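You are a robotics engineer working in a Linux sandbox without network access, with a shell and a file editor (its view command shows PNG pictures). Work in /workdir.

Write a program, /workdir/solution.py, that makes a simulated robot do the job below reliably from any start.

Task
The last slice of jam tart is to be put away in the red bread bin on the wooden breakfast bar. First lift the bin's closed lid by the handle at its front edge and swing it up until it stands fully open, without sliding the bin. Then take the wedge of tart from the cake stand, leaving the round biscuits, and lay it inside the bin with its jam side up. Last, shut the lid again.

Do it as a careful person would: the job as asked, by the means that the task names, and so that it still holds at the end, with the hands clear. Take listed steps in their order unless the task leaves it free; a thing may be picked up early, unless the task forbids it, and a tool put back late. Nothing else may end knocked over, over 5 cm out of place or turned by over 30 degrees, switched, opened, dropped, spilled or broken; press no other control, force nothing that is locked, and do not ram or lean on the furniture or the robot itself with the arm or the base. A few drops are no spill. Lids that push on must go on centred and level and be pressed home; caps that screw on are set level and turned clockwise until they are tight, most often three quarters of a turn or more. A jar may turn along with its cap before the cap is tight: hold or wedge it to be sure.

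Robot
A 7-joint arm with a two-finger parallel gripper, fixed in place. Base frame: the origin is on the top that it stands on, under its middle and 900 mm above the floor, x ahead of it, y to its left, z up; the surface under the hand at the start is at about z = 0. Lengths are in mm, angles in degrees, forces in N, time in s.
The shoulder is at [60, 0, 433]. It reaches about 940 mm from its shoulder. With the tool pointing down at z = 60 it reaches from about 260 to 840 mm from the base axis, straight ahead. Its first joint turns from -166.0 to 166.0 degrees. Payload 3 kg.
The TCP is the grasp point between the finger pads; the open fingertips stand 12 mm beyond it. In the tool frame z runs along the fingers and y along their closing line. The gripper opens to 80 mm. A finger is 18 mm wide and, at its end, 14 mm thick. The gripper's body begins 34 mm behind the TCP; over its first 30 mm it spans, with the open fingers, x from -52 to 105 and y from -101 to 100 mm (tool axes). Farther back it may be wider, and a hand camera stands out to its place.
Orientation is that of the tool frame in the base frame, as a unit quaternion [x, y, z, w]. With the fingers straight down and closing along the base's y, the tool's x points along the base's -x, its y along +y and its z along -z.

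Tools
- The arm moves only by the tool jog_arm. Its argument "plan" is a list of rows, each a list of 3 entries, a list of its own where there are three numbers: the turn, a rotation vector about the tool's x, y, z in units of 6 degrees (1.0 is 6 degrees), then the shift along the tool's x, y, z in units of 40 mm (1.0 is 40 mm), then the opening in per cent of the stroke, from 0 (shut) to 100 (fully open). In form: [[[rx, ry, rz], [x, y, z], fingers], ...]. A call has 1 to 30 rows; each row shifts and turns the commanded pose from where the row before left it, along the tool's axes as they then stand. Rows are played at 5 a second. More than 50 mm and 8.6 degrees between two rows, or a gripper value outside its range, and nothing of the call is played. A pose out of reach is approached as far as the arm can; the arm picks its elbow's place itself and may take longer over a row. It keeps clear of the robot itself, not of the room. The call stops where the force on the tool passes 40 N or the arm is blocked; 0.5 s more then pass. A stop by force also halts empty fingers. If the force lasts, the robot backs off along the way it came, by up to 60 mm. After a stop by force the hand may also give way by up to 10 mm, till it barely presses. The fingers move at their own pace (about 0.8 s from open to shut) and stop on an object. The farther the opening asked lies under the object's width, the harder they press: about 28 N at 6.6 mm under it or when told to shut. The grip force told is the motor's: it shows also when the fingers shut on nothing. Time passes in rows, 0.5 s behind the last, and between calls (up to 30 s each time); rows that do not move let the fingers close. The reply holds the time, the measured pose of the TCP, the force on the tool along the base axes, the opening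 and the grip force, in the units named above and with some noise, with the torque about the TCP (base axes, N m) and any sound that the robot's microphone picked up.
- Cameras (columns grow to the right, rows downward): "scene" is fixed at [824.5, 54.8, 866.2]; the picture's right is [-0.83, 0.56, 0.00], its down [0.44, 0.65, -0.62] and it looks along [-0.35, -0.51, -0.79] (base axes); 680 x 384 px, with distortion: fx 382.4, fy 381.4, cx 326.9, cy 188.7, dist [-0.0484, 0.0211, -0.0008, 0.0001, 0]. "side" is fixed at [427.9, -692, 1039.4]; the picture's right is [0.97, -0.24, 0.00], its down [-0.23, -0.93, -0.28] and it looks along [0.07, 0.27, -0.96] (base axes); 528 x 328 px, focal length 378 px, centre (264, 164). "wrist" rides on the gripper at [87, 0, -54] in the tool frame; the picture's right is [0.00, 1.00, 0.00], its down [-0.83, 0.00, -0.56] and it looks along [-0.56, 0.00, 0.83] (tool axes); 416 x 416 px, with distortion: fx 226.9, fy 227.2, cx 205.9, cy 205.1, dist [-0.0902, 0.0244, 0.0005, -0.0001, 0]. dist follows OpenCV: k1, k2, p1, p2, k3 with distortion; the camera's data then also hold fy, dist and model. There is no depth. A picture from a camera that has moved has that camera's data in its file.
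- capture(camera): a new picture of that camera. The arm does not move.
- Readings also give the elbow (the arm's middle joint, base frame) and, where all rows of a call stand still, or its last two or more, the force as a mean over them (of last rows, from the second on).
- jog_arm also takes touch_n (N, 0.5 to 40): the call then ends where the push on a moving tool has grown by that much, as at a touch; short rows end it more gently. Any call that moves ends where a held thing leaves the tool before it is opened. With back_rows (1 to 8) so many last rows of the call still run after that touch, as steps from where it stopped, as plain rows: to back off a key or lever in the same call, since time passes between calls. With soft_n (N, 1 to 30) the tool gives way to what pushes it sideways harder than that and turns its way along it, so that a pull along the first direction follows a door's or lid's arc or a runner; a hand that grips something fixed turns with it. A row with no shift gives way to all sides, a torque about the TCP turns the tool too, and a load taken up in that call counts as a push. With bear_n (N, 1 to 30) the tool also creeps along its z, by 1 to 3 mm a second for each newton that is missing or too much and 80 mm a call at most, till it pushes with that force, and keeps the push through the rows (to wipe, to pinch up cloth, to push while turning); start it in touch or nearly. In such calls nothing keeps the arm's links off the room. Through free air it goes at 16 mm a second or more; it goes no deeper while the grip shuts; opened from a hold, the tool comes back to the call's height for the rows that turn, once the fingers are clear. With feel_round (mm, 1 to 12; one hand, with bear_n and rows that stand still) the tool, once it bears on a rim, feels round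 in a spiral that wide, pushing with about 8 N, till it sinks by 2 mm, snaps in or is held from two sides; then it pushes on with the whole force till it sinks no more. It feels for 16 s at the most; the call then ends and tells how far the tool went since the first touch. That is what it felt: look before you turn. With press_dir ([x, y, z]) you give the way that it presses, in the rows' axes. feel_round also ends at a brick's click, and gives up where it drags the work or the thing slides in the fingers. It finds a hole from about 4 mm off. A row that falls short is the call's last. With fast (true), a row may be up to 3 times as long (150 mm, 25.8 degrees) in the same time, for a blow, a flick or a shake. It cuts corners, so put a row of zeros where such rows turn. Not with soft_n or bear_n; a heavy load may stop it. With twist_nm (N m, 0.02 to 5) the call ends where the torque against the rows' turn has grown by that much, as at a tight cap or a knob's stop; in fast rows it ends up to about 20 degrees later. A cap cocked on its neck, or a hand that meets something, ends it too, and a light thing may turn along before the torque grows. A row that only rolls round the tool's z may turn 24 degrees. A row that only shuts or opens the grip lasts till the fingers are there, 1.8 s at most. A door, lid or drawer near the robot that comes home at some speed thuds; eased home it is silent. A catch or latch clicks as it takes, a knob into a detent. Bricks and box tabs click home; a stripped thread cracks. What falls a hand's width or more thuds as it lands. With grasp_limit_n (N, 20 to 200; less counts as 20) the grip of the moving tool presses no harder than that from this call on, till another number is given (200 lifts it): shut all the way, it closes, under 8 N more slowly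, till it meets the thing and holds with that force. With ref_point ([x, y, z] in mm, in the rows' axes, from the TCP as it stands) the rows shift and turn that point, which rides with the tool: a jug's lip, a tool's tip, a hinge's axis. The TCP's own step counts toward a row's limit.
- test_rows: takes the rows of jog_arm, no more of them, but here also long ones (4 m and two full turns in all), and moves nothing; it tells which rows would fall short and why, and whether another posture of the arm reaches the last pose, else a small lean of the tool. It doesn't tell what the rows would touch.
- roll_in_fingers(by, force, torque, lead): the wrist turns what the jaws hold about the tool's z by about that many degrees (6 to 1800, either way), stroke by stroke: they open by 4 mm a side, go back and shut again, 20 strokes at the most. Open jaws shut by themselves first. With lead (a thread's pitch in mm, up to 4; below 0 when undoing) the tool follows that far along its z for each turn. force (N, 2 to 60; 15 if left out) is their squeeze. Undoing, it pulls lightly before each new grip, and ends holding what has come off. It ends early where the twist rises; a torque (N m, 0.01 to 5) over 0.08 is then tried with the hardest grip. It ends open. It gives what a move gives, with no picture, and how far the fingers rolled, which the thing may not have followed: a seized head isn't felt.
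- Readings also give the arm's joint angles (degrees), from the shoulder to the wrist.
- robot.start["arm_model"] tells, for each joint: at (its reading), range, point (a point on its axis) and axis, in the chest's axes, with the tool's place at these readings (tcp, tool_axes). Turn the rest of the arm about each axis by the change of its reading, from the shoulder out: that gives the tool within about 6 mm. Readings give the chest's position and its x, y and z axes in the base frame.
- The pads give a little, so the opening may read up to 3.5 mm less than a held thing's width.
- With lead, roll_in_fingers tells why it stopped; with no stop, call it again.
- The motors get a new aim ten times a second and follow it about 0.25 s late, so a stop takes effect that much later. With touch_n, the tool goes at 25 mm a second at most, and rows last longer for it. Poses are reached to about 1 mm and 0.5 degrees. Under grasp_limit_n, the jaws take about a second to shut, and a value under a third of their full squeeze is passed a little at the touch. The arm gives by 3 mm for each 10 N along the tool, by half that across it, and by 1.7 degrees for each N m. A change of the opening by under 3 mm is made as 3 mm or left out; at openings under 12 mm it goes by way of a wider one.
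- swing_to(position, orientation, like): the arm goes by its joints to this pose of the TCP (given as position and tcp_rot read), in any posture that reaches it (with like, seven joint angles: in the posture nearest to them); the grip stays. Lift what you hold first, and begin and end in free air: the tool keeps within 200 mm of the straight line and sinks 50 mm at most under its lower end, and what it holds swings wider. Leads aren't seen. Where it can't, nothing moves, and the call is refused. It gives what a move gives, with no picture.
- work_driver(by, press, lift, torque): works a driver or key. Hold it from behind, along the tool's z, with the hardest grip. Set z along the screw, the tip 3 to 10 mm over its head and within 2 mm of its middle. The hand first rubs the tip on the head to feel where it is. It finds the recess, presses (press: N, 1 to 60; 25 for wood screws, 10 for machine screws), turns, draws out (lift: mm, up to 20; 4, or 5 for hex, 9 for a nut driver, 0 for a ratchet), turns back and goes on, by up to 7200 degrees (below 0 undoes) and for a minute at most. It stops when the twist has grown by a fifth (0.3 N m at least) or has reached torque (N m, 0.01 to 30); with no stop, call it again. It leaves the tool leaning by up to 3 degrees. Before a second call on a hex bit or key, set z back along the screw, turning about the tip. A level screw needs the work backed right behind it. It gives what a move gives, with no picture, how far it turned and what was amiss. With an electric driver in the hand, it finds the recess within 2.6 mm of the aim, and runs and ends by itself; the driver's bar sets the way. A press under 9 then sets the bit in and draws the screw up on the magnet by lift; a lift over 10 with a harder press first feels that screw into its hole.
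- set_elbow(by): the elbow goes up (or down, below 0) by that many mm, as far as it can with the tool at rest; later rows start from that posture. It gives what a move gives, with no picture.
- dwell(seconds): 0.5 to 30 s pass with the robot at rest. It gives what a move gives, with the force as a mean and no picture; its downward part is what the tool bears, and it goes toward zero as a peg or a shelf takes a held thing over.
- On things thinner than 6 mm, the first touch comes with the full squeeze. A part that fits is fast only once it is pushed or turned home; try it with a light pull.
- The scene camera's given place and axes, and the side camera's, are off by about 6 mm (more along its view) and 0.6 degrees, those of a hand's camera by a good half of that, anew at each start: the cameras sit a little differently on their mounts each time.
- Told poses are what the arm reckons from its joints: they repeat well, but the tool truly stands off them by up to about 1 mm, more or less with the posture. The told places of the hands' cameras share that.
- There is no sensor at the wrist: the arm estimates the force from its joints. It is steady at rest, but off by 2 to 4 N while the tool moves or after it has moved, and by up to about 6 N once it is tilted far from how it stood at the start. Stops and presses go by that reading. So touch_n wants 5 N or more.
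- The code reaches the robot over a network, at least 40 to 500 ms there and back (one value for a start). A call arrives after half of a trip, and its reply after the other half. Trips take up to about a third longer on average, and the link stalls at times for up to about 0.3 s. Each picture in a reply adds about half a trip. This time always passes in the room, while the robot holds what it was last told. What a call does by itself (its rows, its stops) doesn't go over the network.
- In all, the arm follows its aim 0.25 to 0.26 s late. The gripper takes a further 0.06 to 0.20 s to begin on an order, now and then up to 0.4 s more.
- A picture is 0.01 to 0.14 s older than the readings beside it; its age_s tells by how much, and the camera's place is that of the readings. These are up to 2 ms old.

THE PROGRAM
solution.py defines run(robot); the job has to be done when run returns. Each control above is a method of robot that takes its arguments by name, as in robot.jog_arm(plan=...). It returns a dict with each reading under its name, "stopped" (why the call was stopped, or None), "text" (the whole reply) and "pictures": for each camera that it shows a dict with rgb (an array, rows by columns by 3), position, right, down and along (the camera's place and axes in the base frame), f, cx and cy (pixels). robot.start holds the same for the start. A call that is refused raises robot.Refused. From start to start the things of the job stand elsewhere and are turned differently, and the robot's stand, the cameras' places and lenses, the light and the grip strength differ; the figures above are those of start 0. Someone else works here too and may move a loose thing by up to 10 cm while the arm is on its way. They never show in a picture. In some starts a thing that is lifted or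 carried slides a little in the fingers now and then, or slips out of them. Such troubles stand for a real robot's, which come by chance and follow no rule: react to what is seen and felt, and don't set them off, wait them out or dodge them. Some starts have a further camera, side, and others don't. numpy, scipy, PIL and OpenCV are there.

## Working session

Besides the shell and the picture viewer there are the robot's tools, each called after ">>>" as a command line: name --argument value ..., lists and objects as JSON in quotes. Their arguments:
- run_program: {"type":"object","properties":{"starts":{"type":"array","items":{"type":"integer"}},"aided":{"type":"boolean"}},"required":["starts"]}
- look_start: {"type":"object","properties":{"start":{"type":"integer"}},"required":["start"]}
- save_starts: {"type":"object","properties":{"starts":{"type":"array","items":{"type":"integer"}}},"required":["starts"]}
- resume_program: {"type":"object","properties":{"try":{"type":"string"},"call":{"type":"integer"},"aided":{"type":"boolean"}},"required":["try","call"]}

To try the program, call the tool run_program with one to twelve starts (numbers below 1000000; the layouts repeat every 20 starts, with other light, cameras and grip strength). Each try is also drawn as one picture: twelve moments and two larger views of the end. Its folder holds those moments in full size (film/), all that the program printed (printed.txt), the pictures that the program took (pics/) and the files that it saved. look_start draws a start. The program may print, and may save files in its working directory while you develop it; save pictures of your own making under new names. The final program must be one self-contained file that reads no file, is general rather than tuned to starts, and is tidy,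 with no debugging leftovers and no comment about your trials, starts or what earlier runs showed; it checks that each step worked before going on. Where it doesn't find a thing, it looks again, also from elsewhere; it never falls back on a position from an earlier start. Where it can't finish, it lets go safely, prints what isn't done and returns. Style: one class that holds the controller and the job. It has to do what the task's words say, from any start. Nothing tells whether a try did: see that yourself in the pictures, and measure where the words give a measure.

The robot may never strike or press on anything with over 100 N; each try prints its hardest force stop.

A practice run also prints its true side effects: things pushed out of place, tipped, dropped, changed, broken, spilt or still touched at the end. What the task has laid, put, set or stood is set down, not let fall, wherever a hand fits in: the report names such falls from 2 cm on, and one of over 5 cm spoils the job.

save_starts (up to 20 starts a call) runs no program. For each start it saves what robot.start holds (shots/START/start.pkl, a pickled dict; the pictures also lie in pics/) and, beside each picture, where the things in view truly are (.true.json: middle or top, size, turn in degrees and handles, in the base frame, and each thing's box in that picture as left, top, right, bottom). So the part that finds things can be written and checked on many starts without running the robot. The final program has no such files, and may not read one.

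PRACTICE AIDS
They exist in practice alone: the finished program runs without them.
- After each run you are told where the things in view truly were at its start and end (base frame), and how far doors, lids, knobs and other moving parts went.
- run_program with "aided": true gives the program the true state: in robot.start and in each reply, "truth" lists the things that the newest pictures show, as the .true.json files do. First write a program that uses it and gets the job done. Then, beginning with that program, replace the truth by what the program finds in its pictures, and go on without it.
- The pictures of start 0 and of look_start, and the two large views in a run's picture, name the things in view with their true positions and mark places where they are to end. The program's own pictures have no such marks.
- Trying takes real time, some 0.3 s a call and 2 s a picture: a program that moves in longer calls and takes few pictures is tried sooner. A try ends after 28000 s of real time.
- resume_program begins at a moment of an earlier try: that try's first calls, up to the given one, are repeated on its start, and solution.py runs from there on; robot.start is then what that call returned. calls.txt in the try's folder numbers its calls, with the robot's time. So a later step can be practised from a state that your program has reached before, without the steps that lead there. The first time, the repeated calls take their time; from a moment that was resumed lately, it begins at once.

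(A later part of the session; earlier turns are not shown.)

```bash
cd /workdir && cat src/c_plan.py
```

```text
    # ------------------------------------------------------------ planning

    def room(self, points, hollow):
        """Distance from each point to the nearest thing. Unknown things are under CLUTTER_Z or over LAMP_Z."""
        rooms = [robot_distance(points, self.chain), LAMP_Z - points[..., 2]]
        if self.bin is None:
            rooms.append(points[..., 2] - CLUTTER_Z)
        else:
            at_bin = local(self.bin, points)
            out, _, ground = (0, 0, BAR_Z) if self.tart is None else local(self.bin, self.tart[:3, 3])
            clear, ground = max(CLEAR_X, out + 125), min(ground, BAR_Z)
            rooms += [bin_distance(at_bin, hollow),
                      points[..., 2] - np.interp(at_bin[..., 0], (clear, max(clear + 60, 560)), (ground, CLUTTER_Z))]
            if self.stand is not None:
                beyond = np.abs(at_bin[..., 1]) - abs(local(self.bin, self.stand)[1]) - STAND_RADIUS
                beyond = np.minimum(beyond, CLEAR_X - at_bin[..., 0])
                rooms.append(points[..., 2] - np.interp(beyond, (0, 80), (ground, BAR_CLUTTER_Z)))
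        if self.stand is not None:
            rooms.append(stand_distance(points, self.stand, STAND_Z + 22))
        return np.min(rooms, axis=0)

    def hand_room(self, tools, hollow):
        return (self.room(carried(tools, HAND_BALLS[:, :3]), hollow) - HAND_BALLS[:, 3]).min(-1)

    def open_hand_room(self, tools, hollow):
        return np.minimum(self.hand_room(tools, hollow), self.room(carried(tools, OPEN_TIPS), hollow).min(-1) - 12)

    def arm_room(self, q, hollow):
        """For each posture, how far the arm stays from things, and the hand from the upper arm."""
        tool, points, _, links = forward(self.chain, q)
        centres, radii = arm_balls(self.chain, links)
        to_upper_arm = rod_distance(carried(tool, HAND_BALLS[:, :3]), points[:, :1], points[:, 2:3]).min(-1) - 80
        return np.minimum((self.room(centres, hollow) - radii).min(-1), to_upper_arm)

    def posture_cost(self, q, hollow):
        """Cost of each posture for the arm's nearness to things, to itself and to its joints' stops."""
        low, high = self.chain["limits"]
        play = np.degrees(np.minimum(q - low, high - q).min(-1))
        return shortfall(self.arm_room(q, hollow), 35.0) + shortfall(play, 20.0)

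    def seeds(self, goals):
        """Postures to start the search for each goal from: the present one and five swings of the elbow."""
        wrist = goals[:, :3, 3] - 207 * goals[:, :3, 2] - self.chain["points"][0]
        bearing = np.arctan2(wrist[:, 1], wrist[:, 0])
        seeds = [np.tile(self.q, (len(goals), 1))]
        for swing in (0, -35, 35, -75, 75):
            q = np.tile(np.radians([swing, 20, -swing, 110, 0, 50, 0]), (len(goals), 1))
            q[:, 0] += bearing
            roll = forward(self.chain, q)[0][:, :3, :3].transpose(0, 2, 1) @ goals[:, :3, :3]
            roll = np.arctan2(roll[:, 1, 0] - roll[:, 0, 1], roll[:, 0, 0] + roll[:, 1, 1])
            middle = self.chain["limits"][:, 6].mean()
            q[:, 6] = middle + np.radians(wrap(np.degrees(roll - middle)))
            seeds.append(np.clip(q, *self.chain["limits"]))
        return np.stack(seeds, 1)

    def rank(self, options, hollow=False, from_here=False):
        """Sorts options, each (choice, cost, tool path), by how well the arm can follow their paths.
        Returns the feasible ones as (choice, postures along the path), best first."""
        if not options:
            return []
        paths = np.array([option[2] for option in options])
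        cost = np.array([option[1] for option in options]) + shortfall(self.hand_room(paths, hollow).min(-1), 14.0)
        which = np.argsort(cost)[:400]
        seeds = self.seeds(paths[which, 0])[:, :1 if from_here else None]
        which = np.repeat(which, seeds.shape[1])
        q, miss = inverse(self.chain, seeds.reshape(-1, 7), paths[which, 0], 20)
        cost = cost[which] + 0.25 * np.abs(q - self.q).sum(-1) + 1000 * (miss > 1)
        postures, worst = q[:, None], self.posture_cost(q, hollow)
        for step in range(1, paths.shape[1]):
            alive = cost + worst < 1000
            which, cost, worst, postures = which[alive], cost[alive], worst[alive], postures[alive]
            if not len(which):
                return []
            q, miss = inverse(self.chain, postures[:, -1], paths[which, step], 4)
            leap = np.clip(np.abs(q - postures[:, -1]).max(-1) - 0.45, 0, None)
            worst = np.maximum(worst, self.posture_cost(q, hollow) + 20 * leap + 1000 * (miss > 1.5))
            postures = np.concatenate([postures, q[:, None]], axis=1)
        cost += worst
        return [(options[which[i]][0], postures[i]) for i in np.argsort(cost) if cost[i] < 1000]

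    def lid_options(self, start, end):
        """Ways to hold the handle while the lid goes from one angle to another."""
        options = []
        for hold in itertools.product((1, -1), (44, 49, 54), (48, 56, 68, 82), (0, -12, 12, -24, 24, -36, 36),
                                      (0, -25, 25)):
            _, slope_shut, slope_open, slant, along = hold
            arc = [self.bin @ handle_grip(hold, lid) for lid in np.linspace(start, end, 7)]
            path = [backed(arc[0], 130), backed(arc[0], 60)] + arc + [backed(arc[-1], 45), backed(arc[-1], 90)]
            cost = (slant / 20) ** 2 + abs(along) / 50 + abs(slope_open - slope_shut) / 60
            options.append((hold, cost, path))
        return options

    def carry_path(self, tart, grip, route):
        """The tool's way with the tart from where it lies to the bin's floor. A route is: how far the
        tart is turned, how deep in the bin it is laid, and how it passes the bin's side wall."""
        spin, depth, out, height, early = route
        x, y, z = local(self.bin, tart[:3, 3])
        if abs(y) > BIN_INNER_HALF:
            side = np.clip(y, -BIN_HALF - 25, BIN_HALF + 25)
            corners = [(out, side, height, early), (0.75 * out + 30, side / 4, max(1.35 * height - 95, CARRY_Z), 1)]
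        elif early:
            out, side = 150, np.sign(local(self.bin, self.stand)[1])
            corners = [(np.clip(x, 200, 240), 70 * side, CARRY_Z, early), (out, 30 * side, CARRY_Z, 1)]
        else:
            out = max(x, min(80 + 2 * abs(spin), 190))
            corners = [(out, 0.7 * y, CARRY_Z, 0), (out, 0, CARRY_Z, 1)]
        marks = [(x, y, max(z + 20, HINGE_Z + 16), 0), *corners, (min(out, depth + 50), 0, CARRY_Z, 1),
                 (depth, 0, HINGE_Z + 14, 1), (depth, 0, HINGE_Z, 1)]
        return [tart @ grip] + [flat_pose(*apply(self.bin, mark[:3]), yaw_of(tart) + spin * mark[3]) @ grip
                                for mark in through(marks, (5, 4, 3, 2, 1))]

    def over(self, tart, grip, height):
        """A pose on the way down to a grip on the tart. That way comes from its narrow end, so that the
        fingers need little room beside it, and in the bin from under the roof's edge."""
        tool = tart @ shifted(grip, (-0.45 * min(height, 23), 0, 0))
        inside = self.support(tool[:3, 3]) == HINGE_Z
        return shifted(tool, height * UP + inside * max(height - 23, 0) * self.bin[:3, 0])

    def carry_options(self, tart, places):
        """Ways to take the tart and to lay it in the bin at one of the places."""
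        grips = [(cost, tart_grip(flip, lean, self.balance)) for cost, flip, lean in TART_GRIPS]
        options = []
        for (cost, heading, depth), (toll, *passing) in itertools.product(places, PASSES):
            route = (wrap(yaw_of(self.bin) + heading - yaw_of(tart)), depth, *passing)
            way = np.array(self.carry_path(tart, np.eye(4), route))
            body = carried(way[2:], TART_OUTLINE)
            at_bin = local(self.bin, body)
            room = min(bin_distance(at_bin, True).min(), stand_distance(body, self.stand, STAND_Z + 8).min())
            cost += toll + shortfall(room, 12.0) + abs(route[0]) / 150 + depth / 25
            for grip_cost, grip in grips if cost < 1000 else ():
                path = list(way @ grip)
                path = [self.over(tart, grip, 85)] + path + self.way_out(path)
                options.append(((grip, route), cost + grip_cost, path))
        return options

    def turn_options(self, tart):
        """Ways to turn over a tart that lies at this pose in the bin."""
        tip = local(self.bin, apply(tart, TART_OUTLINE[0]))
        away, options = (TURN_X - tip[0]) * self.bin[:3, 0] @ tart[:3, :3], []
        for (cost, lean), way in itertools.product(TURN_GRIPS, (1, -1)):
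            grip = tart_grip(1, lean, 0)
            grip[0, 3] += TURN_PINCH - apply(grip, PAD_CORNER)[0]
            path = list(tart @ turn_path(grip, way, away))
            options.append(((grip, way, away), cost, [self.over(tart, grip, 85), *path, backed(path[-1], 70)]))
        return options

    def turning_places(self):
        """Places at which the arm can turn the tart over and, as a last resort, one to take a new grip at."""
        options = [((heading, depth), cost, path) for heading, depth in TURN_PLACES
                   for _, cost, path in self.turn_options(self.bin @ flat_pose(depth, 0, HINGE_Z, heading))]
        places = dict.fromkeys(place for place, _ in self.rank(options, hollow=True))
        return [(3 * order, *place) for order, place in enumerate(places)] + [(40, 180, 115)]

    def rake_options(self, tart, liked):
        """Ways to push or to pull the tart into the open, best in the bin's direction `liked`."""
        middle = apply(tart, (BALANCE, 0, 0))
        rim = apply(tart, through([*TART_OUTLINE, TART_OUTLINE[0]], (12, 3, 3, 12)))
        pulls = [(True, 5 + abs(skew) / 8, tart @ flat_pose(PULL_PINCH, 0, 1, skew) @ tart_grip(flip, lean, 0))
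                 for flip, lean in PULL_GRIPS for skew in (0, 12, -12, 24, -24)]
        options = []
        for bearing in range(-120, 121, 15):
            start = flat_pose(*middle, yaw_of(self.bin) + bearing)
            way = start[:3, 0]
            holds = [(False, cost, start @ hand) for cost, hand in push_holds(local(start, rim))]
            holds += pulls if way @ tart[:3, 0] < 0 else []
            for length in (40, 75, 110):
                end = (middle + length * way) * (1, 1, 0)
                openness = min(np.linalg.norm(end[:2] - self.stand[:2]) - PLATE_RADIUS,
                               self.room(end + np.outer((125, 190), UP), True).min())
                swept = local(self.bin, rim + np.linspace(15, length, 6)[:, None, None] * way)
                cost = abs(bearing - liked) / 20 + length / 30 - openness / 3
                cost += shortfall(bin_distance(swept, True).min(), 10.0)
                for pulled, toll, first in holds if cost < 900 else ():
                    path = [backed(first, 95), backed(first, 35), first, shifted(first, (length + 6) * way),
                            backed(shifted(first, (length - 4) * way), 35)]
                    options.append(((path, pulled), cost + toll + self.wall_cost(path), path))
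        return options

    def wall_cost(self, path):
        """Cost of a path for the fingers' nearness to the bin's walls."""
        return shortfall(bin_distance(local(self.bin, np.array(path)[:, :3, 3]), True).min() - 20, 10.0)

    def tip_options(self, tart):
        """Ways to tip a tart that stands on an edge onto its base, with the shut fingers high on its face."""
        corners, way = apply(tart, TART_OUTLINE), 0.35 * UP - tart[:3, 2] * (1, 1, 0)
        end = (apply(tart, (BALANCE, 0, 0)) + corners[corners[:, 2].argmax()]) / 2 + 9 * UP
        options = []
        for yaw, lean in itertools.product(range(0, 360, 30), RAKE_LEANS):
            last = flat_pose(*end, yaw) @ tart_grip(1, lean, PAD_HALF)
            first = shifted(last, -45 * way)
            path = [backed(shifted(first, 40 * UP), 70), first, last, shifted(last, 40 * UP)]
            if last[:2, 2] @ way[:2] > -0.1:
                options.append((path, 5 * (1 + last[2, 2]) + self.wall_cost(path), path))
        return options

    @staticmethod
    def way_out(path):
        """The open hand's way back from the end of a carry, over the tart."""
        return [shifted(path[-1], 20 * UP), shifted(path[-4], 10 * UP), shifted(path[-7], 15 * UP)]

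    def view_options(self, target, distance, facing=None):
        """Poses from which the hand's camera sees the target above the fingers, best along `facing`."""
        options = []
        for yaw, tilt, reach in itertools.product(range(0, 360, 30), (-20, 0, 15, 30), (1.0, 0.85, 1.2)):
            axes = turn(UP, yaw) @ turn((0, -1, 0), tilt) @ np.diag([-1.0, 1, -1])
            sight = axes @ (-0.34, 0, 0.94)
            tool = pose(target - reach * distance * sight - axes @ self.camera[:3, 3], axes)
            cost = 5 * abs(reach - 1) + 4 * np.linalg.norm(sight - (-UP if facing is None else facing))
            options.append((tool, cost + shortfall(self.hand_room(tool, False), 80.0), [tool]))
        return options

    def transit(self, goal, hollow):
        """Postures that lead to the goal posture, clear of everything, or None."""
        ends = np.array([self.q, goal])
        vias, easy = [ends], dict(self.chain, limits=self.chain["limits"] + JOINT_PLAY)
        for rise in (70, 150, 260):
            tools = forward(self.chain, vias[-1])[0]
            spoke = (tools[:, :3, 3] - self.chain["points"][0]) * (1, 1, 0)
            tools[:, :3, 3] += 0.25 * spoke * (480 / np.linalg.norm(spoke, axis=1, keepdims=True) - 1) * (rise > 70)
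            tools[:, 2, 3] = forward(self.chain, ends)[0][:, 2, 3] + rise
            vias.append(inverse(easy, vias[-1], tools, 12)[0])
        best, best_cost = None, 1000.0
        for up, down in itertools.product(range(4), repeat=2):
            marks = [via[0] for via in vias[:up + 1]] + [via[1] for via in vias[down::-1]]
            q = np.vstack([np.linspace(a, b, 3 + int(np.abs(b - a).max() / 0.06)) for a, b in zip(marks, marks[1:])])
            tools = forward(self.chain, q)[0]
            off_ends = np.linalg.norm(tools[:, None, :3, 3] - tools[[0, -1], :3, 3], axis=-1).min(-1)
            under_way, cost = np.abs(q - ends[:, None]).max(-1).min(0) > 0.05, 0.6 * (up + down)
            for room, plenty in ((self.open_hand_room(tools, hollow), 60), (self.arm_room(q, hollow), 35)):
                wanted = np.minimum(max(min(room[0], room[-1]), 1.0) + 0.3 * off_ends, plenty)
                cost += shortfall(room, wanted)[under_way].max(initial=0)
            if cost < best_cost:
                best, best_cost = marks, cost
        return best

    def clear_share(self, starts, aims, hollow):
        """The share of each straight move by the joints that can be made without losing room that is scarce."""
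        q = np.linspace(starts, aims, 41).reshape(-1, 7)
        room = np.minimum(self.open_hand_room(forward(self.chain, q)[0], hollow) - 15, self.arm_room(q, hollow))
        return np.cumprod(np.diff(np.minimum(room, 35).reshape(41, -1), axis=0) >= 0, axis=0).mean(axis=0)

    def detour(self, goal, hollow):
        """Postures that lead to the goal where no plain way does, as when the arm lies round the robot's pole,
        or None. Ways are grown from both ends, at random and toward folded postures, until two of them meet."""
        out, back = [[self.q]], [[goal]]
        for _ in range(60):
            folded = self.chance.uniform(*FOLDED, (40, 7))
            near = self.chance.normal(self.chance.choice([self.q, goal], 40), 0.6)
            aims = np.clip(folded + self.chance.random((40, 1)) * (near - folded), *self.chain["limits"] + JOINT_PLAY)
            pairs = zip(self.grow(out, aims, hollow), self.grow(back, aims, hollow))
            joined = [first + second[-2::-1] for first, second in pairs if first and second]
            if joined:
                return min((self.straighten(way, hollow) for way in joined), key=len)
        return None

    def grow(self, ways, aims, hollow):
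        """Branches the nearest of the ways toward each aim. Returns for each aim the way that got there, or None."""
        ends = np.array([way[-1] for way in ways])
        nearest = np.linalg.norm((aims[:, None] - ends) * JOINT_SWEEP, axis=-1).argmin(axis=1)
        shares = self.clear_share(ends[nearest], aims, hollow)
        grown = [ways[i] + [ends[i] + share * (aim - ends[i])] for i, share, aim in zip(nearest, shares, aims)]
        ways.extend(itertools.compress(grown, shares > 0))
        return [way if share == 1 else None for way, share in zip(grown, shares)]

    def straighten(self, way, hollow):
        """The way without the postures that can be passed by."""
        if len(way) < 3:
            return way
        direct = np.flatnonzero(self.clear_share(way[0], np.array(way[1:]), hollow) == 1)
        return way[:1] + self.straighten(way[1 + direct.max(initial=0):], hollow)
```

```bash
cd /workdir && cat src/d_look.py src/e_job.py src/y_run.py
```

```text
    # ------------------------------------------------------------ looking

    def look(self, camera="wrist"):
        """A new view. One from the hand is corrected for the camera's seat and has the fingers masked."""
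        view = view_of(self.robot.capture(camera=camera)["pictures"][camera])
        if camera == "wrist":
            if len(self.pad_views) < 9 and self.squeeze < 0.5:
                self.calibrate(dict(lens=view["lens"], light=view["light"], gap=self.gap))
            view["hand"] = view["eye"] @ np.linalg.inv(self.camera)
            view["eye"] = view["eye"] @ self.mount
            mask_hand(view, np.linalg.inv(self.camera @ self.mount), self.gap)
        return view

    def calibrate(self, view):
        """Works out how the hand's camera sits on its mount from where the finger pads show."""
        seen, (points, directions) = np.linalg.inv(self.camera), pad_edges(view["gap"])
        normals = across(view, seen, points, directions)[1]
        spots = pixels(view, apply(seen, points) - MOUNT_SHIFTS[:, None])
        soft = cv2.GaussianBlur(view["light"], (0, 0), 1.5)
        self.pad_scores += (sample(soft, spots + 3 * normals) - sample(soft, spots - 3 * normals)).mean(axis=1)
        self.pad_views.append(view)
        rough = pose(MOUNT_SHIFTS[self.pad_scores.argmax()])
        values, share = fit_edges(self.pad_views, "light", lambda view, _: pad_edges(view["gap"]),
                                  lambda values, _: np.linalg.inv(self.camera @ rough @ nudge(values)),
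                                  np.array([6, 6, 6, 0.4, 0.4, 0.4]), (4, 2, 2))
        if share > 0.5:
            self.mount = rough @ nudge(values)

    def look_from_above(self, target, distance, facing=None):
        """Takes the open hand to where its camera sees the target. False if it can't get there."""
        if self.opening < 80:
            self.fingers(80)
        return self.take_up(self.view_options(target, distance, facing), hollow=self.lid_is(LID_OPEN, 5)) is not None

    def survey(self, with_stand):
        """Finds the bin roughly, and the stand if asked: with all cameras, from here and then from elsewhere."""
        bin_found, stand_found = False, not with_stand
        for bearing in (None, 0, 50, -50, 100, -100):
            if bearing is not None and not self.look_from_above(turn(UP, bearing) @ (600, 0, STAND_Z), 520):
                continue
            views = [self.look(camera) for camera in self.cameras]
            if not bin_found:
                share, frame = max((spot_bin(view, self.lid) for view in views), key=lambda find: find[0])
                if share > 0.6:
                    self.bin, self.bin_views, bin_found = frame, [], True
            if not stand_found:
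                share, middle = max((spot_stand(view, (150, 0), 950) for view in views), key=lambda find: find[0])
                if share > 0.25:
                    self.stand, stand_found = middle, True
            if bin_found and stand_found:
                return
        raise RuntimeError("the cake stand was not found" if bin_found else "the bread bin was not found")

    def see_bin(self, view):
        """Refines the bin's pose and the lid's angle by a view from the hand. False if it isn't as expected."""
        def fit(views, guess):
            return fit_model(views, "red", [view["model"] for view in views], 8, guess,
                             (15, 15, 0.3, 0.03, 0.03, 4), (16, 8, 4, 2))

        view["model"] = bin_model(self.lid)
        frame, share = fit([view], self.bin)
        lid = lid_angle(view, frame, self.lid)
        if lid is None:
            return False
        if self.lid_is(lid, 3):
            lid = self.lid
        else:
            view["model"] = bin_model(lid)
            frame, share = fit([view], self.bin)
        if share < 0.5:
            return False
        unmoved = apart(frame, self.bin)[0] < 8
        self.bin_views = self.bin_views[-3:] * bool(unmoved) + [view]
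        self.bin, self.lid = upright(fit(self.bin_views, frame)[0], 0), lid
        return True

    def study_bin(self):
        """Measures the bin and its lid from above, searching anew if need be. Returns the view."""
        for distance in (420, 500, 360):
            self.look_from_above(apply(self.bin, (70, 0, 130)), distance, -self.bin[:3, :3] @ (0.55, 0, 0.83))
            view = self.look()
            if self.see_bin(view):
                return view
            self.survey(with_stand=False)
        raise RuntimeError("the bread bin could not be measured")

    def lid_is(self, angle, within):
        return abs(self.lid - angle) <= within

    def support(self, place):
        """The height of what lies under a place: the stand's plate, the bin's floor or the bar."""
        x, y, _ = local(self.bin, place)
        if np.linalg.norm(place[:2] - self.stand[:2]) < STAND_RADIUS - 10 and place[2] > STAND_Z - 30:
            return STAND_Z
        return HINGE_Z if BIN_BACK < x < LID_RADIUS and abs(y) < BIN_INNER_HALF else BAR_Z

    def see_tart(self, view):
        """Finds the tart and which side is up, where it was or anywhere in the view. False if it doesn't show."""
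        def fit(jam_up, guess):
            frame, share = fit_tart([view], jam_up, guess, LYING_FLAT)
            sure = share > 0.6 and has_tart_colours(view, jam_up, frame)
            return share * sure, jam_up, guess @ upright(np.linalg.inv(guess) @ frame, 0)

        finds = [(0.0, True, None) if self.tart is None else fit(self.jam_up, self.tart)]
        if finds[0][0] < 0.7:
            for jam_up, guess in tart_guesses(view, STAND_Z) + tart_guesses(view, BAR_Z):
                spot = pixels(view, local(view["eye"], apply(guess, TART_TOP * UP)))
                floor = max(self.support(on_level(view, spot, z + TART_TOP)) for z in (STAND_Z, HINGE_Z))
                for z in (floor, floor / 2, 0.0) if floor == BAR_Z else (floor,):
                    finds.append(fit(jam_up, flat_pose(*on_level(view, spot, z + TART_TOP)[:2], z, yaw_of(guess))))
        share, jam_up, frame = max(finds, key=lambda find: find[0])
        if share:
            self.tart, self.jam_up = frame, jam_up
        return share > 0

    def lies_on(self, floor):
        return all(self.support(corner) == floor for corner in apply(self.tart, TART_OUTLINE))

    def measure_tart(self, view):
        """Looks at a tart that may lie aslant, or at any height, from two more sides. False if they disagree."""
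        views = [view]
        for side in (0.45, -0.45):
            if self.look_from_above(self.tart[:3, 3], 220, -self.bin[:3, :3] @ (0.35, side, 0.82)):
                views.append(self.look())
        sight = self.tart[:3, 3] - view["eye"][:3, 3]
        frame, share = max((fit_tart(views, self.jam_up, shifted(self.tart, sight * rise / sight[2]), LYING_ANYHOW)
                            for rise in (0, -12, 12)), key=lambda find: find[1])
        for z in (0.0, self.support(apply(frame, (BALANCE, 0, 0)) + 5 * self.bin[:3, 0])):
            if np.all(np.less(apart(frame, upright(frame, z)), (10, 12) if z == HINGE_Z else (5, 4))):
                frame = upright(fit_tart(views, self.jam_up, upright(frame, z), LYING_FLAT)[0], z)
        in_clutter = local(self.bin, frame[:3, 3])[0] > CLEAR_X     # other things there may look a little like it
        if share > (0.7 if in_clutter else 0.45):
            self.tart = frame
            return True
        if in_clutter:
            self.tart = None
        return False

    def find_tart(self):
        """Looks for the tart where it was last seen, then on the stand, in the bin and around them."""
        into_bin = -self.bin[:3, :3] @ (0.6, 0, 0.8)
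        side = np.sign(local(self.bin, self.stand)[1])
        places = [(self.stand, None)]
        places += [(apply(self.bin, (x, side * y, BAR_Z)), into_bin) for x, y in SEARCH_ON_BAR]
        places += [(apply(self.bin, (x, side * y, 0)), None) for x, y in SEARCH_ON_COUNTER]
        if self.tart is not None:
            places.insert(0, (self.tart[:3, 3], None if self.lies_on(STAND_Z) else into_bin))
        views = []
        for distance in (320, 230):
            for place, facing in places:
                if self.look_from_above(place, distance, facing):
                    view = self.look()
                    views.append(view)
                    share, middle = spot_stand(view, self.stand, 120)
                    if share > 0.4:
                        self.stand = middle
                    if self.see_tart(view) and (self.lies_on(STAND_Z) or self.lies_on(HINGE_Z)
                                                or self.measure_tart(view)):
                        return
            frame = spot_edgewise(views)
            if frame is not None:
                self.tart, self.jam_up = frame, False
                return
        raise RuntimeError("the tart is nowhere to be seen")

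    def see_held(self, taken, pinch=BALANCE):
        """How the tart, once at `taken` in the tool frame, sits between the fingers now: by how many degrees
        its crust has tipped down, how far its lowest point has sunk, and how well that matches the view."""
        view = self.look()
        level, tips = view["hand"] @ taken, np.arange(-48, 33, 4)
        frames = [level @ turned_about((pinch, 0, TART_THICK / 2), (0, 1, 0), tip) for tip in tips]
        matches = tart_matches(view, self.jam_up, frames)
        best = np.argmax(matches - 0.001 * np.abs(tips))
        lowest = carried(np.array([level, frames[best]]), TART_OUTLINE)[..., 2].min(axis=1)
        return tips[best], max(lowest[0] - lowest[1], 0.0), matches[best]

    def tart_is_inside(self):
        """Whether the tart lies jam up on the bin's floor, clear of the lid's way."""
        front = local(self.bin, apply(self.tart, TART_OUTLINE))[:, 0].max()
        return self.jam_up and self.lies_on(HINGE_Z) and front < LID_RADIUS - 7

    # ------------------------------------------------------------ the lid

    def grasp_handle(self, hold):
        """Goes in from the stand-off, aiming anew by each picture, and shuts the fingers on the handle."""
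        planned = self.bin @ handle_grip(hold, self.lid)
        self.opening = HANDLE_OPENING
        for back in (55, 0):
            if not self.see_bin(self.look()):
                return False
            grip = self.bin @ handle_grip(hold, self.lid)
            if apart(grip, planned)[0] > 25:
                return False
            if not (self.glide([backed(grip, back)]) if back else self.feel([grip], 5, 12)):
                return False
        self.wait(0.5)
        self.fingers(0)
        self.wait(0.5)
        return self.has_handle()

    def has_handle(self):
        return 5 < self.gap < 13 and self.squeeze > 8

    def note_lid(self, hold):
        """Takes the lid's angle from where the fingers hold its handle."""
        x, _, z = local(self.bin, apply(self.tool, local(handle_grip(hold, 0), handle_point(0, hold[-1]))))
        self.lid = float(np.clip(np.degrees(np.arctan2(z - HINGE_Z, x)) - HANDLE_ANGLE, 0, LID_OPEN))

    def swing_lid(self, hold, end):
        """Leads the held lid round its hinge, slowly at the last, and eases it against its stop."""
        def grips(angles):
            return [self.bin @ handle_grip(hold, angle) for angle in angles]

        way = np.sign(end - self.lid)
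        for short, slow in ((50, False), (30, False), (10, False), (2, True)):
            if way * (end - self.lid) > short + 1:
                goals = grips(np.linspace(self.lid, end - way * short, 9)[1:])
                arrived = self.feel(goals, 2.5, 10, held=True) if slow else self.glide(goals, held=True)
                self.note_lid(hold)
                if not arrived or not self.has_handle():
                    return
        for _ in range(4):
            before = self.tool
            self.glide(grips([end + 1.5 * way]), step=0.6, held=True, touch_n=6)
            self.note_lid(hold)
            if apart(self.tool, before)[0] < 1 or not self.has_handle():
                return

    def move_lid(self, end):
        """Takes the lid by its handle to the angle `end`. False if it doesn't get there."""
        for _ in range(3):
            hold = self.take_up(self.lid_options(self.lid, end))
            if hold is not None:
                stand_off = self.tool
                try:
                    if self.grasp_handle(hold):
                        self.swing_lid(hold, end)
                        stand_off = backed(self.tool, 90)
                finally:
                    self.fingers(HANDLE_OPENING)
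                    self.glide(between(self.tool, stand_off, 4)[:1], step=8)
                    self.glide([stand_off])
            if hold is None or not self.see_bin(self.look()):
                self.study_bin()
            if self.lid_is(end, 1.5):
                return True
            if end == 0 and self.lid_is(5, 4):
                break
        return False

    # ------------------------------------------------------------ the tart

    def reach_tart(self, grip):
        """Lowers the open fingers round the tart, aiming anew by each picture. False if they don't get there."""
        planned, jam_up = self.tart, self.jam_up
        for height in (50, 23, 0):
            view = self.look()
            if not self.see_tart(view) or self.jam_up != jam_up:
                return False
            if np.any(np.greater(apart(self.tart, planned), (15, 12))):
                return False
            goal = self.over(self.tart, grip, height)
            if height and not self.glide([goal], step=12):
                return False
        if not self.feel([goal], 3, 8):
            barred = apart(self.tool, goal)[0] > 6
            eased = self.glide([shifted(self.tool, UP)])
            if barred and self.lies_on(STAND_Z):
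                self.draw_aside(view)
            if barred or not eased:
                return False
        return self.see_held(np.linalg.inv(self.tool) @ self.tart)[2] > 0.25

    def draw_aside(self, view):
        """Where a finger has come down on a biscuit, slides the tart toward the side where the plate is barer."""
        beside = apply(self.tart, [BESIDE_PINCH, BESIDE_PINCH * (1, -1, 1)])
        left, right = sample(view["light"] - view["tint"], pixels(view, local(view["eye"], beside))).mean(axis=1)
        self.feel([shifted(self.tool, UP + 16 * np.sign(left - right) * self.tart[:3, 1])], 3, 6)

    def pinch_tart(self, opening, enough):
        """Shuts the fingers to the opening and lets them settle; if they hardly press, it tries a little deeper.
        False if nothing is held."""
        opening = round(opening) + 0.1      # the jaws settle best on a whole millimetre
        least = opening - 2
        for _ in range(3):
            self.fingers(opening)
            forces = []
            while len(forces) < 5 or (max(forces[-5:]) > 3 and len(forces) < 16):
                self.wait(0.5)
                forces.append(self.squeeze)
            self.opening = self.gap - 0.3       # any other opening could set the jaws moving again
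            force = np.mean(forces[-5:])
            if force > enough:
                return True
            opening = max(opening - np.ceil((enough + 0.2 - force) / TART_STIFFNESS), least)
            self.fingers(self.opening + 4)
        return False

    def has_tart(self):
        """Whether the fingers still press on it. The grip is so light that one low reading tells nothing."""
        for _ in range(4):
            if self.squeeze > 0.35:
                return True
            self.wait(0.5)
        return False

    def move_held(self, goals, step, **how):
        """Carries the tart through the poses, going on after a light touch or a false alarm of its loss.
        False if it is lost or the hand gets no farther."""
        for _ in range(4):
            arrived = self.glide(goals, step=step, spin=3, **how)
            mild = any(words in (self.stopped or "") for words in ("held thing", "as was asked"))
            if not self.has_tart():
                return False
            if arrived or not mild:
                return arrived
            goals = self.remaining(goals)
        return False

    def take_tart(self, grip, pinch, enough):
        """Goes down to the tart and pinches it at that x. Returns the tool's pose in its frame, or None."""
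        self.opening = tart_width(pinch) + 4.5
        if not self.reach_tart(grip):
            return None
        taken = np.linalg.inv(self.tart) @ self.tool
        opening = tart_width(pinch + taken[0, 3] - grip[0, 3]) - self.squash
        return taken if self.pinch_tart(opening, enough) else None

    def carry_tart(self, path):
        """Lifts the tart, carries it along the path and sets it down. If it hangs badly at first or the way
        is barred, it is put back. False if it doesn't get to the end."""
        taken, sag = np.linalg.inv(path[0]) @ self.tart, 0.0
        for first, last, step in ((1, 2, 4), (2, 7, 12), (7, 11, 12), (11, 16, 12)):
            going = self.move_held([shifted(goal, min(sag, 15) * UP) for goal in path[first:last]], step)
            self.tart = upright(self.tool @ taken, self.support(self.tool[:3, 3]))
            if going and self.jam_up:       # plain pastry doesn't stand out enough from the wood to be judged
                tip, sag, _ = self.see_held(taken)
                if first == 1 and sag > 10:
                    self.balance = np.clip(self.balance + np.clip(tip / 6, -3, 3), BALANCE - 5, BALANCE + 5)
                    going = False
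            if not going:
                self.squash = min(self.squash + 0.2, SQUASH + 0.4)
                if self.has_tart():
                    self.move_held(self.remaining(path[::-1]), 4, touch_n=8)
                return False
        self.move_held(path[-1:], 2.5, touch_n=8)
        return True

    def move_tart(self, places):
        """Takes the tart from where it lies to one of the places in the bin. True if it was set down there."""
        choice = self.take_up(self.carry_options(self.tart, places), hollow=True)
        if choice is None:
            self.rake_tart()
            return False
        grip, route = choice
        taken = self.take_tart(grip, self.balance, LIGHT_PINCH)
        path = None if taken is None else self.carry_path(self.tart, taken, route)
        laid = path is not None and self.carry_tart(path)
        self.fingers(tart_width(self.balance) + 8)
        self.glide(self.way_out(path) if laid else [shifted(self.tool, 30 * UP)], step=12)
        return laid

    def turn_tart(self):
        """Turns the tart over where it lies. False if there is no room for that."""
        choice = self.take_up(self.turn_options(self.tart), hollow=True)
        if choice is None:
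            return False
        grip, way, away = choice
        taken = self.take_tart(grip, TURN_PINCH - 3, FIRM_PINCH)
        if taken is not None:
            path = list(self.tart @ turn_path(taken, way, away))
            if all(self.move_held(path[first:last], 6) for first, last in ((1, 5), (5, 8), (8, 14), (14, 16))):
                pivot = -self.see_held(np.linalg.inv(taken), TURN_PINCH)[0]
                self.feel(list(self.tart @ turn_path(taken, way, away, pivot))[16:], 5, 8)
        self.fingers(75)
        self.glide([backed(self.tool, 70)], step=10)
        return True

    def rake_tart(self):
        """Slides a fallen tart that the fingers can't get round into the open, each time in another direction."""
        if self.support(self.tart[:3, 3]) == STAND_Z:
            return
        choice = self.take_up(self.rake_options(self.tart, next(self.rake_bearings)), hollow=True)
        if choice is None:
            return
        path, pulled = choice
        opening = 44 if pulled else 4
        self.fingers(opening)
        going = self.feel(path[1:3], 4, 8)
        if going and pulled:
            self.fingers(tart_width(PULL_PINCH) + 6)
            going = self.pinch_tart(tart_width(PULL_PINCH) - SQUASH, LIGHT_PINCH)
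        going = going and self.feel(path[3:4], 3, 6)
        self.fingers(opening)
        self.glide(path[4:] if going else [backed(self.tool, 25)], step=10)

    def tip_tart(self):
        """Lays a tart that has come to stand on an edge flat again, by a nudge: a slow push only slides it."""
        path = self.take_up(self.tip_options(self.tart), hollow=True)
        if path is None:
            raise RuntimeError("the tart stands on its edge out of the hand's reach")
        self.fingers(4)
        if self.feel(path[1:2], 4, 8):
            self.glide(path[2:3], step=49.5)
        self.glide([shifted(self.tool, 40 * UP)], step=10)
        self.tart = upright(self.tart, self.support(self.tart[:3, 3]))

    def put_tart(self):
        """Brings the tart into the bin, jam up. Wherever it has fallen, it is taken up and set down anew."""
        laid, found = False, []
        for _ in range(14):
            self.find_tart()
            if laid and self.tart_is_inside():
                return
            laid, found = False, found + [self.tart]
            if self.tart[2, 2] < 0.5:
                self.tip_tart()
            elif len(found) > 2 and max(apart(found[-3], self.tart)) < 4 and not self.lies_on(STAND_Z):
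                self.rake_tart()
                found = []
            elif self.jam_up:
                laid = self.move_tart(PLACES)
            elif self.support(self.tart[:3, 3]) != HINGE_Z or not self.turn_tart():
                self.move_tart(self.turning_places())
        self.find_tart()
        if not self.tart_is_inside():
            raise RuntimeError("the tart could not be laid in with its jam side up")

    # ------------------------------------------------------------ the whole job

    def let_go(self):
        """Sets down what the fingers still hold, opens them and draws the hand back."""
        if self.opening < 80 and self.has_tart():
            if not self.has_handle():
                drop = self.tool[2, 3] - TIP_LENGTH - self.support(self.tool[:3, 3])
                self.feel([shifted(self.tool, -drop * UP)], 4, 8)
            self.fingers(self.gap + 14)
            self.feel([backed(self.tool, 60)], 5, 10)

    def run(self):
        steps = ["open the lid", "lay the tart in the bin", "shut the lid"]
        done = 0
        try:
            self.survey(with_stand=True)
            self.study_bin()
            for _ in range(2):
                done = 0
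                if not self.move_lid(LID_OPEN):
                    raise RuntimeError("the lid does not stand fully open")
                done = 1
                self.put_tart()
                done = 2
                shut = self.move_lid(0.0)
                self.tart = None
                view = self.study_bin()
                if shut and self.lid_is(0, 1.5) and not self.see_tart(view):
                    print("Done: the tart lies in the bin and the lid is shut.")
                    return
            raise RuntimeError("the lid is not shut over the tart")
        except (RuntimeError, self.robot.Refused) as trouble:
            print(f"Not done: {', '.join(steps[done:])} ({trouble}).")
            self.let_go()


def run(robot):
    TartJob(robot).run()
```

```bash
cd /workdir && cp -r src bak/src_081_pull && cat dev/ed.py dev/rim6.py && cat src/z_dev.py src/z_res.py src/r11.py
```

```text
def sub(f,a,b,new):
    s=open(f).read(); i=s.index(a); j=s.index(b,i) if b else len(s); open(f,'w').write(s[:i]+new+s[j:])
def rep(f,a,b):
    s=open(f).read(); assert s.count(a)==1,(f,a,s.count(a)); open(f,'w').write(s.replace(a,b))
exec(open('/workdir/dev/rim.py').read().split("if __name__==")[0])
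if not os.path.exists('/workdir/dev/rim.pkl'): mkfalls('/workdir/dev/rim.pkl')
C=pickle.load(open('/workdir/dev/rim_hard.pkl','rb'))
def one(c):
    s,t=c; p,_=mk(s); log=[]; m=apply(t,(13,0,0)); side=np.sign(local(p.bin,p.stand)[1])
    for liked in (0,60,-60,0,None):
        p.tart=t
        if grasp(p,t)<999: return s,len(log),log
        if liked is None: break
        t0=time.process_time(); r=p.rank(p.rake_options(t,liked),True)
        if not r: break
        path,pulled=r[0][0]; d=path[3][:3,3]-path[2][:3,3]; n=np.linalg.norm(d); t=shifted(t,d*(n-6)/n); d=d@p.bin[:3,:3]
        if local(p.bin,t[:3,3])[0]>local(p.bin,p.stand)[0]+185: t=upright(t,0)
        log.append(f"{'pull' if pulled else 'push'} {np.degrees(np.arctan2(d[1]*side,d[0])):.0f} {n-6:.0f} c{p.costs[0]:.0f} {time.process_time()-t0:.0f}s")
    return s,9,log+[str(local(p.bin,m)*(1,side,1)),round(np.linalg.norm((m-p.stand)[:2]))]
with mp.Pool() as pool: R=pool.map(one,C,chunksize=4)
print(np.bincount([r[1] for r in R]),'pulls',sum(any('pull' in str(x) for x in r[2]) for r in R))
for r in R:
    if r[1]>2: print(r)


import pickle, time, traceback
np.set_printoptions(precision=1, suppress=True, linewidth=200)
SK = flat_pose(0, 1.55, 0, -1.9)
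class Dev(TartJob):
    truth = {}
    shots = []
    clock = 0
    def note(self, reply):
        super().note(reply); self.force = np.array(reply.get('mean force', reply['ft_force']), float); self.text = reply.get('text', ''); self.clock = reply.get('clock', 0)
        for t in reply.get('truth', []): self.truth[t['name']] = t
        if self.stopped: self.say('   stop:', self.stopped[:50], 'F', self.force)
        if 'sound' in self.text.lower() or 'heard' in self.text.lower(): self.say('   text:', self.text[-160:])
    def say(self, *a):
        with open('log.txt', 'a') as f: print(f'{self.clock:.0f}', *a, file=f)
    def look(self, camera='wrist'):
        cap = self.robot.capture; keep = {}
        r = cap(camera=camera)
        for t in r.get('truth', []): self.truth[t['name']] = t
        class R:
            def capture(s, camera): return r
        robot, self.robot = self.robot, R()
        try: view = super().look(camera)
        finally: self.robot = robot
        self.shots.append(dict(what=camera, by=traceback.extract_stack()[-2].name, pic=r['pictures'][camera], tool=self.tool, gap=self.gap, squeeze=self.squeeze, camera=self.camera, mount=self.mount, bin=self.bin, tart=self.tart, jam_up=self.jam_up, lid=self.lid, stand=self.stand, clock=self.clock,
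                               truth={k: v for k, v in self.truth.items() if k.startswith(('bread', 'jam', 'cake'))}))
        return view
    def tb(self):
        if 'bread bin' not in self.truth: return None
        piv = self.truth['bread bin lid']['pivot']; return flat_pose(piv[0], piv[1], 0, self.truth['bread bin']['yaw'] - 90)
    def tt(self):
        t = self.truth.get('jam tart slice'); return t and flat_pose(*t['centre'][:2], t['centre'][2] - 8.5, t['yaw']) @ (SK if t['tilt'] < 90 else flat_pose(0, -1.55, 0, 1.9))
    def err(self, F, T):
        if T is None or F is None: return ''
        d = np.linalg.inv(T) @ F; return np.array([*d[:3, 3], yaw_of(d)])
    def see_bin(self, view):
        old = self.bin; ok = super().see_bin(view)
        self.say(f'#{len(self.shots)-1} bin', ok, 'lid', round(self.lid, 1), 'd', self.err(self.bin, old)[[0, 1, 3]], 'err', self.err(self.bin, self.tb()), self.truth.get('bread bin lid', {}).get('now', '')); return ok
    def see_tart(self, view):
        old = self.tart; ok = super().see_tart(view)
        self.say(f'#{len(self.shots)-1} tart', ok, *(('sh', round(fit_tart([view], self.jam_up, self.tart, (2, 2, .5, .1, .1, 2))[1], 2), 'up' if self.jam_up else 'DOWN', 'd', self.err(self.tart, old), 'err', self.err(self.tart, self.tt())) if ok else ())); return ok
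    def see_held(self, taken, pinch=BALANCE):
        tip, sag, m = super().see_held(taken, pinch); t = self.truth.get('jam tart slice', {})
        self.say(f'#{len(self.shots)-1} held', tip, round(sag, 1), 'm', round(m, 2), f'{self.gap}/{self.squeeze}', 'tilt', t.get('tilt', ''), 'slid', self.err(self.tool @ taken, self.tt())); return tip, sag, m
    def measure_tart(self, view):
        ok = super().measure_tart(view); t = self.truth.get('jam tart slice', {})
        if self.tart is None: self.say('measured False, among others'); return ok
        self.say('measured', ok, local(self.bin, self.tart[:3, 3]), 'head', round(wrap(yaw_of(self.tart) - yaw_of(self.bin))), 'up', np.degrees(self.tart[2, :2]), 'true tilt', t.get('tilt'), 'err', self.err(self.tart, self.tt())); return ok
    def has_tart(self):
        ok = super().has_tart()
        if not ok: self.say('LOST at', self.tool[:3, 3])
        return ok
    def reach_tart(self, grip):
        ok = super().reach_tart(grip); self.say('reach', ok); return ok
    def take_up(self, options, hollow=False):
        c = super().take_up(options, hollow)
        if c is None: self.say('NO OPTION', traceback.extract_stack()[-2].name)
        elif isinstance(c, tuple) and isinstance(c[0], list): self.say('PULL' if c[1] else 'PUSH', local(self.bin, c[0][2][:3, 3]), local(self.bin, c[0][3][:3, 3]), 'lean', round(np.degrees(np.arccos(-c[0][2][2, 2]))), 'room', self.hand_room(np.array(c[0]), True))
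        elif isinstance(c, list): self.say('rake' if len(c) == 5 else 'rake/tip', local(self.bin, c[-3][:3, 3]), local(self.bin, c[-2][:3, 3]), 'lean', round(np.degrees(np.arccos(-c[2][2, 2]))))
        elif isinstance(c, tuple) and len(c) == 5: self.say('hold', c)
        elif isinstance(c, tuple): self.say('grip', -np.sign(c[0][0, 0]), round(np.degrees(np.arcsin(c[0][0, 2]))), np.round(c[1]))
        return c
    def note_lid(self, hold):
        super().note_lid(hold); self.say(' lid', round(self.lid, 1), 'F', self.force, f'{self.gap}/{self.squeeze}')
    def pinch_tart(self, width, enough):
        self.trace = []; ok = super().pinch_tart(width, enough)
        T = self.tt(); self.say('pinch', ok, 'W', round(width, 1), 'asked', round(self.opening, 1), 'hand', '' if T is None else local(T, self.tool[:3, 3]), ' '.join(self.trace)); self.trace = None; return ok
    trace = None
    def wait(self, seconds):
        super().wait(seconds)
        if self.trace is not None: self.trace.append(f'{self.gap}/{self.squeeze}')
    def fingers(self, opening):
        super().fingers(opening)
        if self.trace is not None: self.trace.append(f'[{opening:.1f}] {self.gap}/{self.squeeze}')
    def detour(self, goal, hollow):
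        m = super().detour(goal, hollow); self.say('detour', m and np.degrees(m).round().tolist()); return m
    def swing(self, marks):
        real = self.robot
        class R:
            Refused = real.Refused
            def swing_to(s, **k):
                try: return real.swing_to(**k)
                except real.Refused as e: self.say('refused', np.round(k['like']), str(e)[:200]); raise
        self.robot = R()
        try: ok = super().swing(marks)
        finally: self.robot = real
        d = np.degrees(self.q - marks[-1])
        if not ok or abs(d).max() > 8: self.say('swing', ok, d, self.stopped)
        return ok
    def in_reach(self, goals):
        ok = super().in_reach(goals)
        if not ok: self.say('not in reach')
        return ok

def run(robot):
    job = Dev.__new__(Dev); job.__init__(robot)
    try: job.run()
    finally:
        job.say('mount', job.mount[:3, 3], Rotation.from_matrix(job.mount[:3, :3]).as_rotvec(degrees=True))
        pickle.dump(job.shots, open('shots.pkl', 'wb'))

def resumed(robot, folder, cls=None):
    """dev only: a job that goes on from a moment of an earlier try"""
    import re
    cls = cls or Dev
    S = pickle.load(open(f'/workdir/runs/{folder}/shots.pkl', 'rb'))
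    st = pickle.load(open('/workdir/shots/%d/start.pkl' % (int(folder.split('start')[1]) % 20), 'rb'))
    now = robot.start
    class R:
        start = st
    job = cls.__new__(cls); job.__init__(R); job.robot = robot
    s = [s for s in S if s['by'] == 'reach_tart'][-1]
    job.camera, job.mount, job.bin, job.stand, job.tart, job.lid = s['camera'], s['mount'], s['bin'], s['stand'], s['tart'], s['lid']
    job.pad_views = [0] * 9
    job.note(robot.dwell(seconds=0.5)); job.opening = job.gap - 0.3
    return job
def run(robot):
    job = resumed(robot, '076_start271'); job.opening = 50.0; job.tart = upright(job.tool @ np.linalg.inv(tart_grip(1, 12, 13)), BAR_Z)
    try: job.put_tart(); print('Done: in')
    finally: pickle.dump(job.shots, open('shots.pkl', 'wb'))
```

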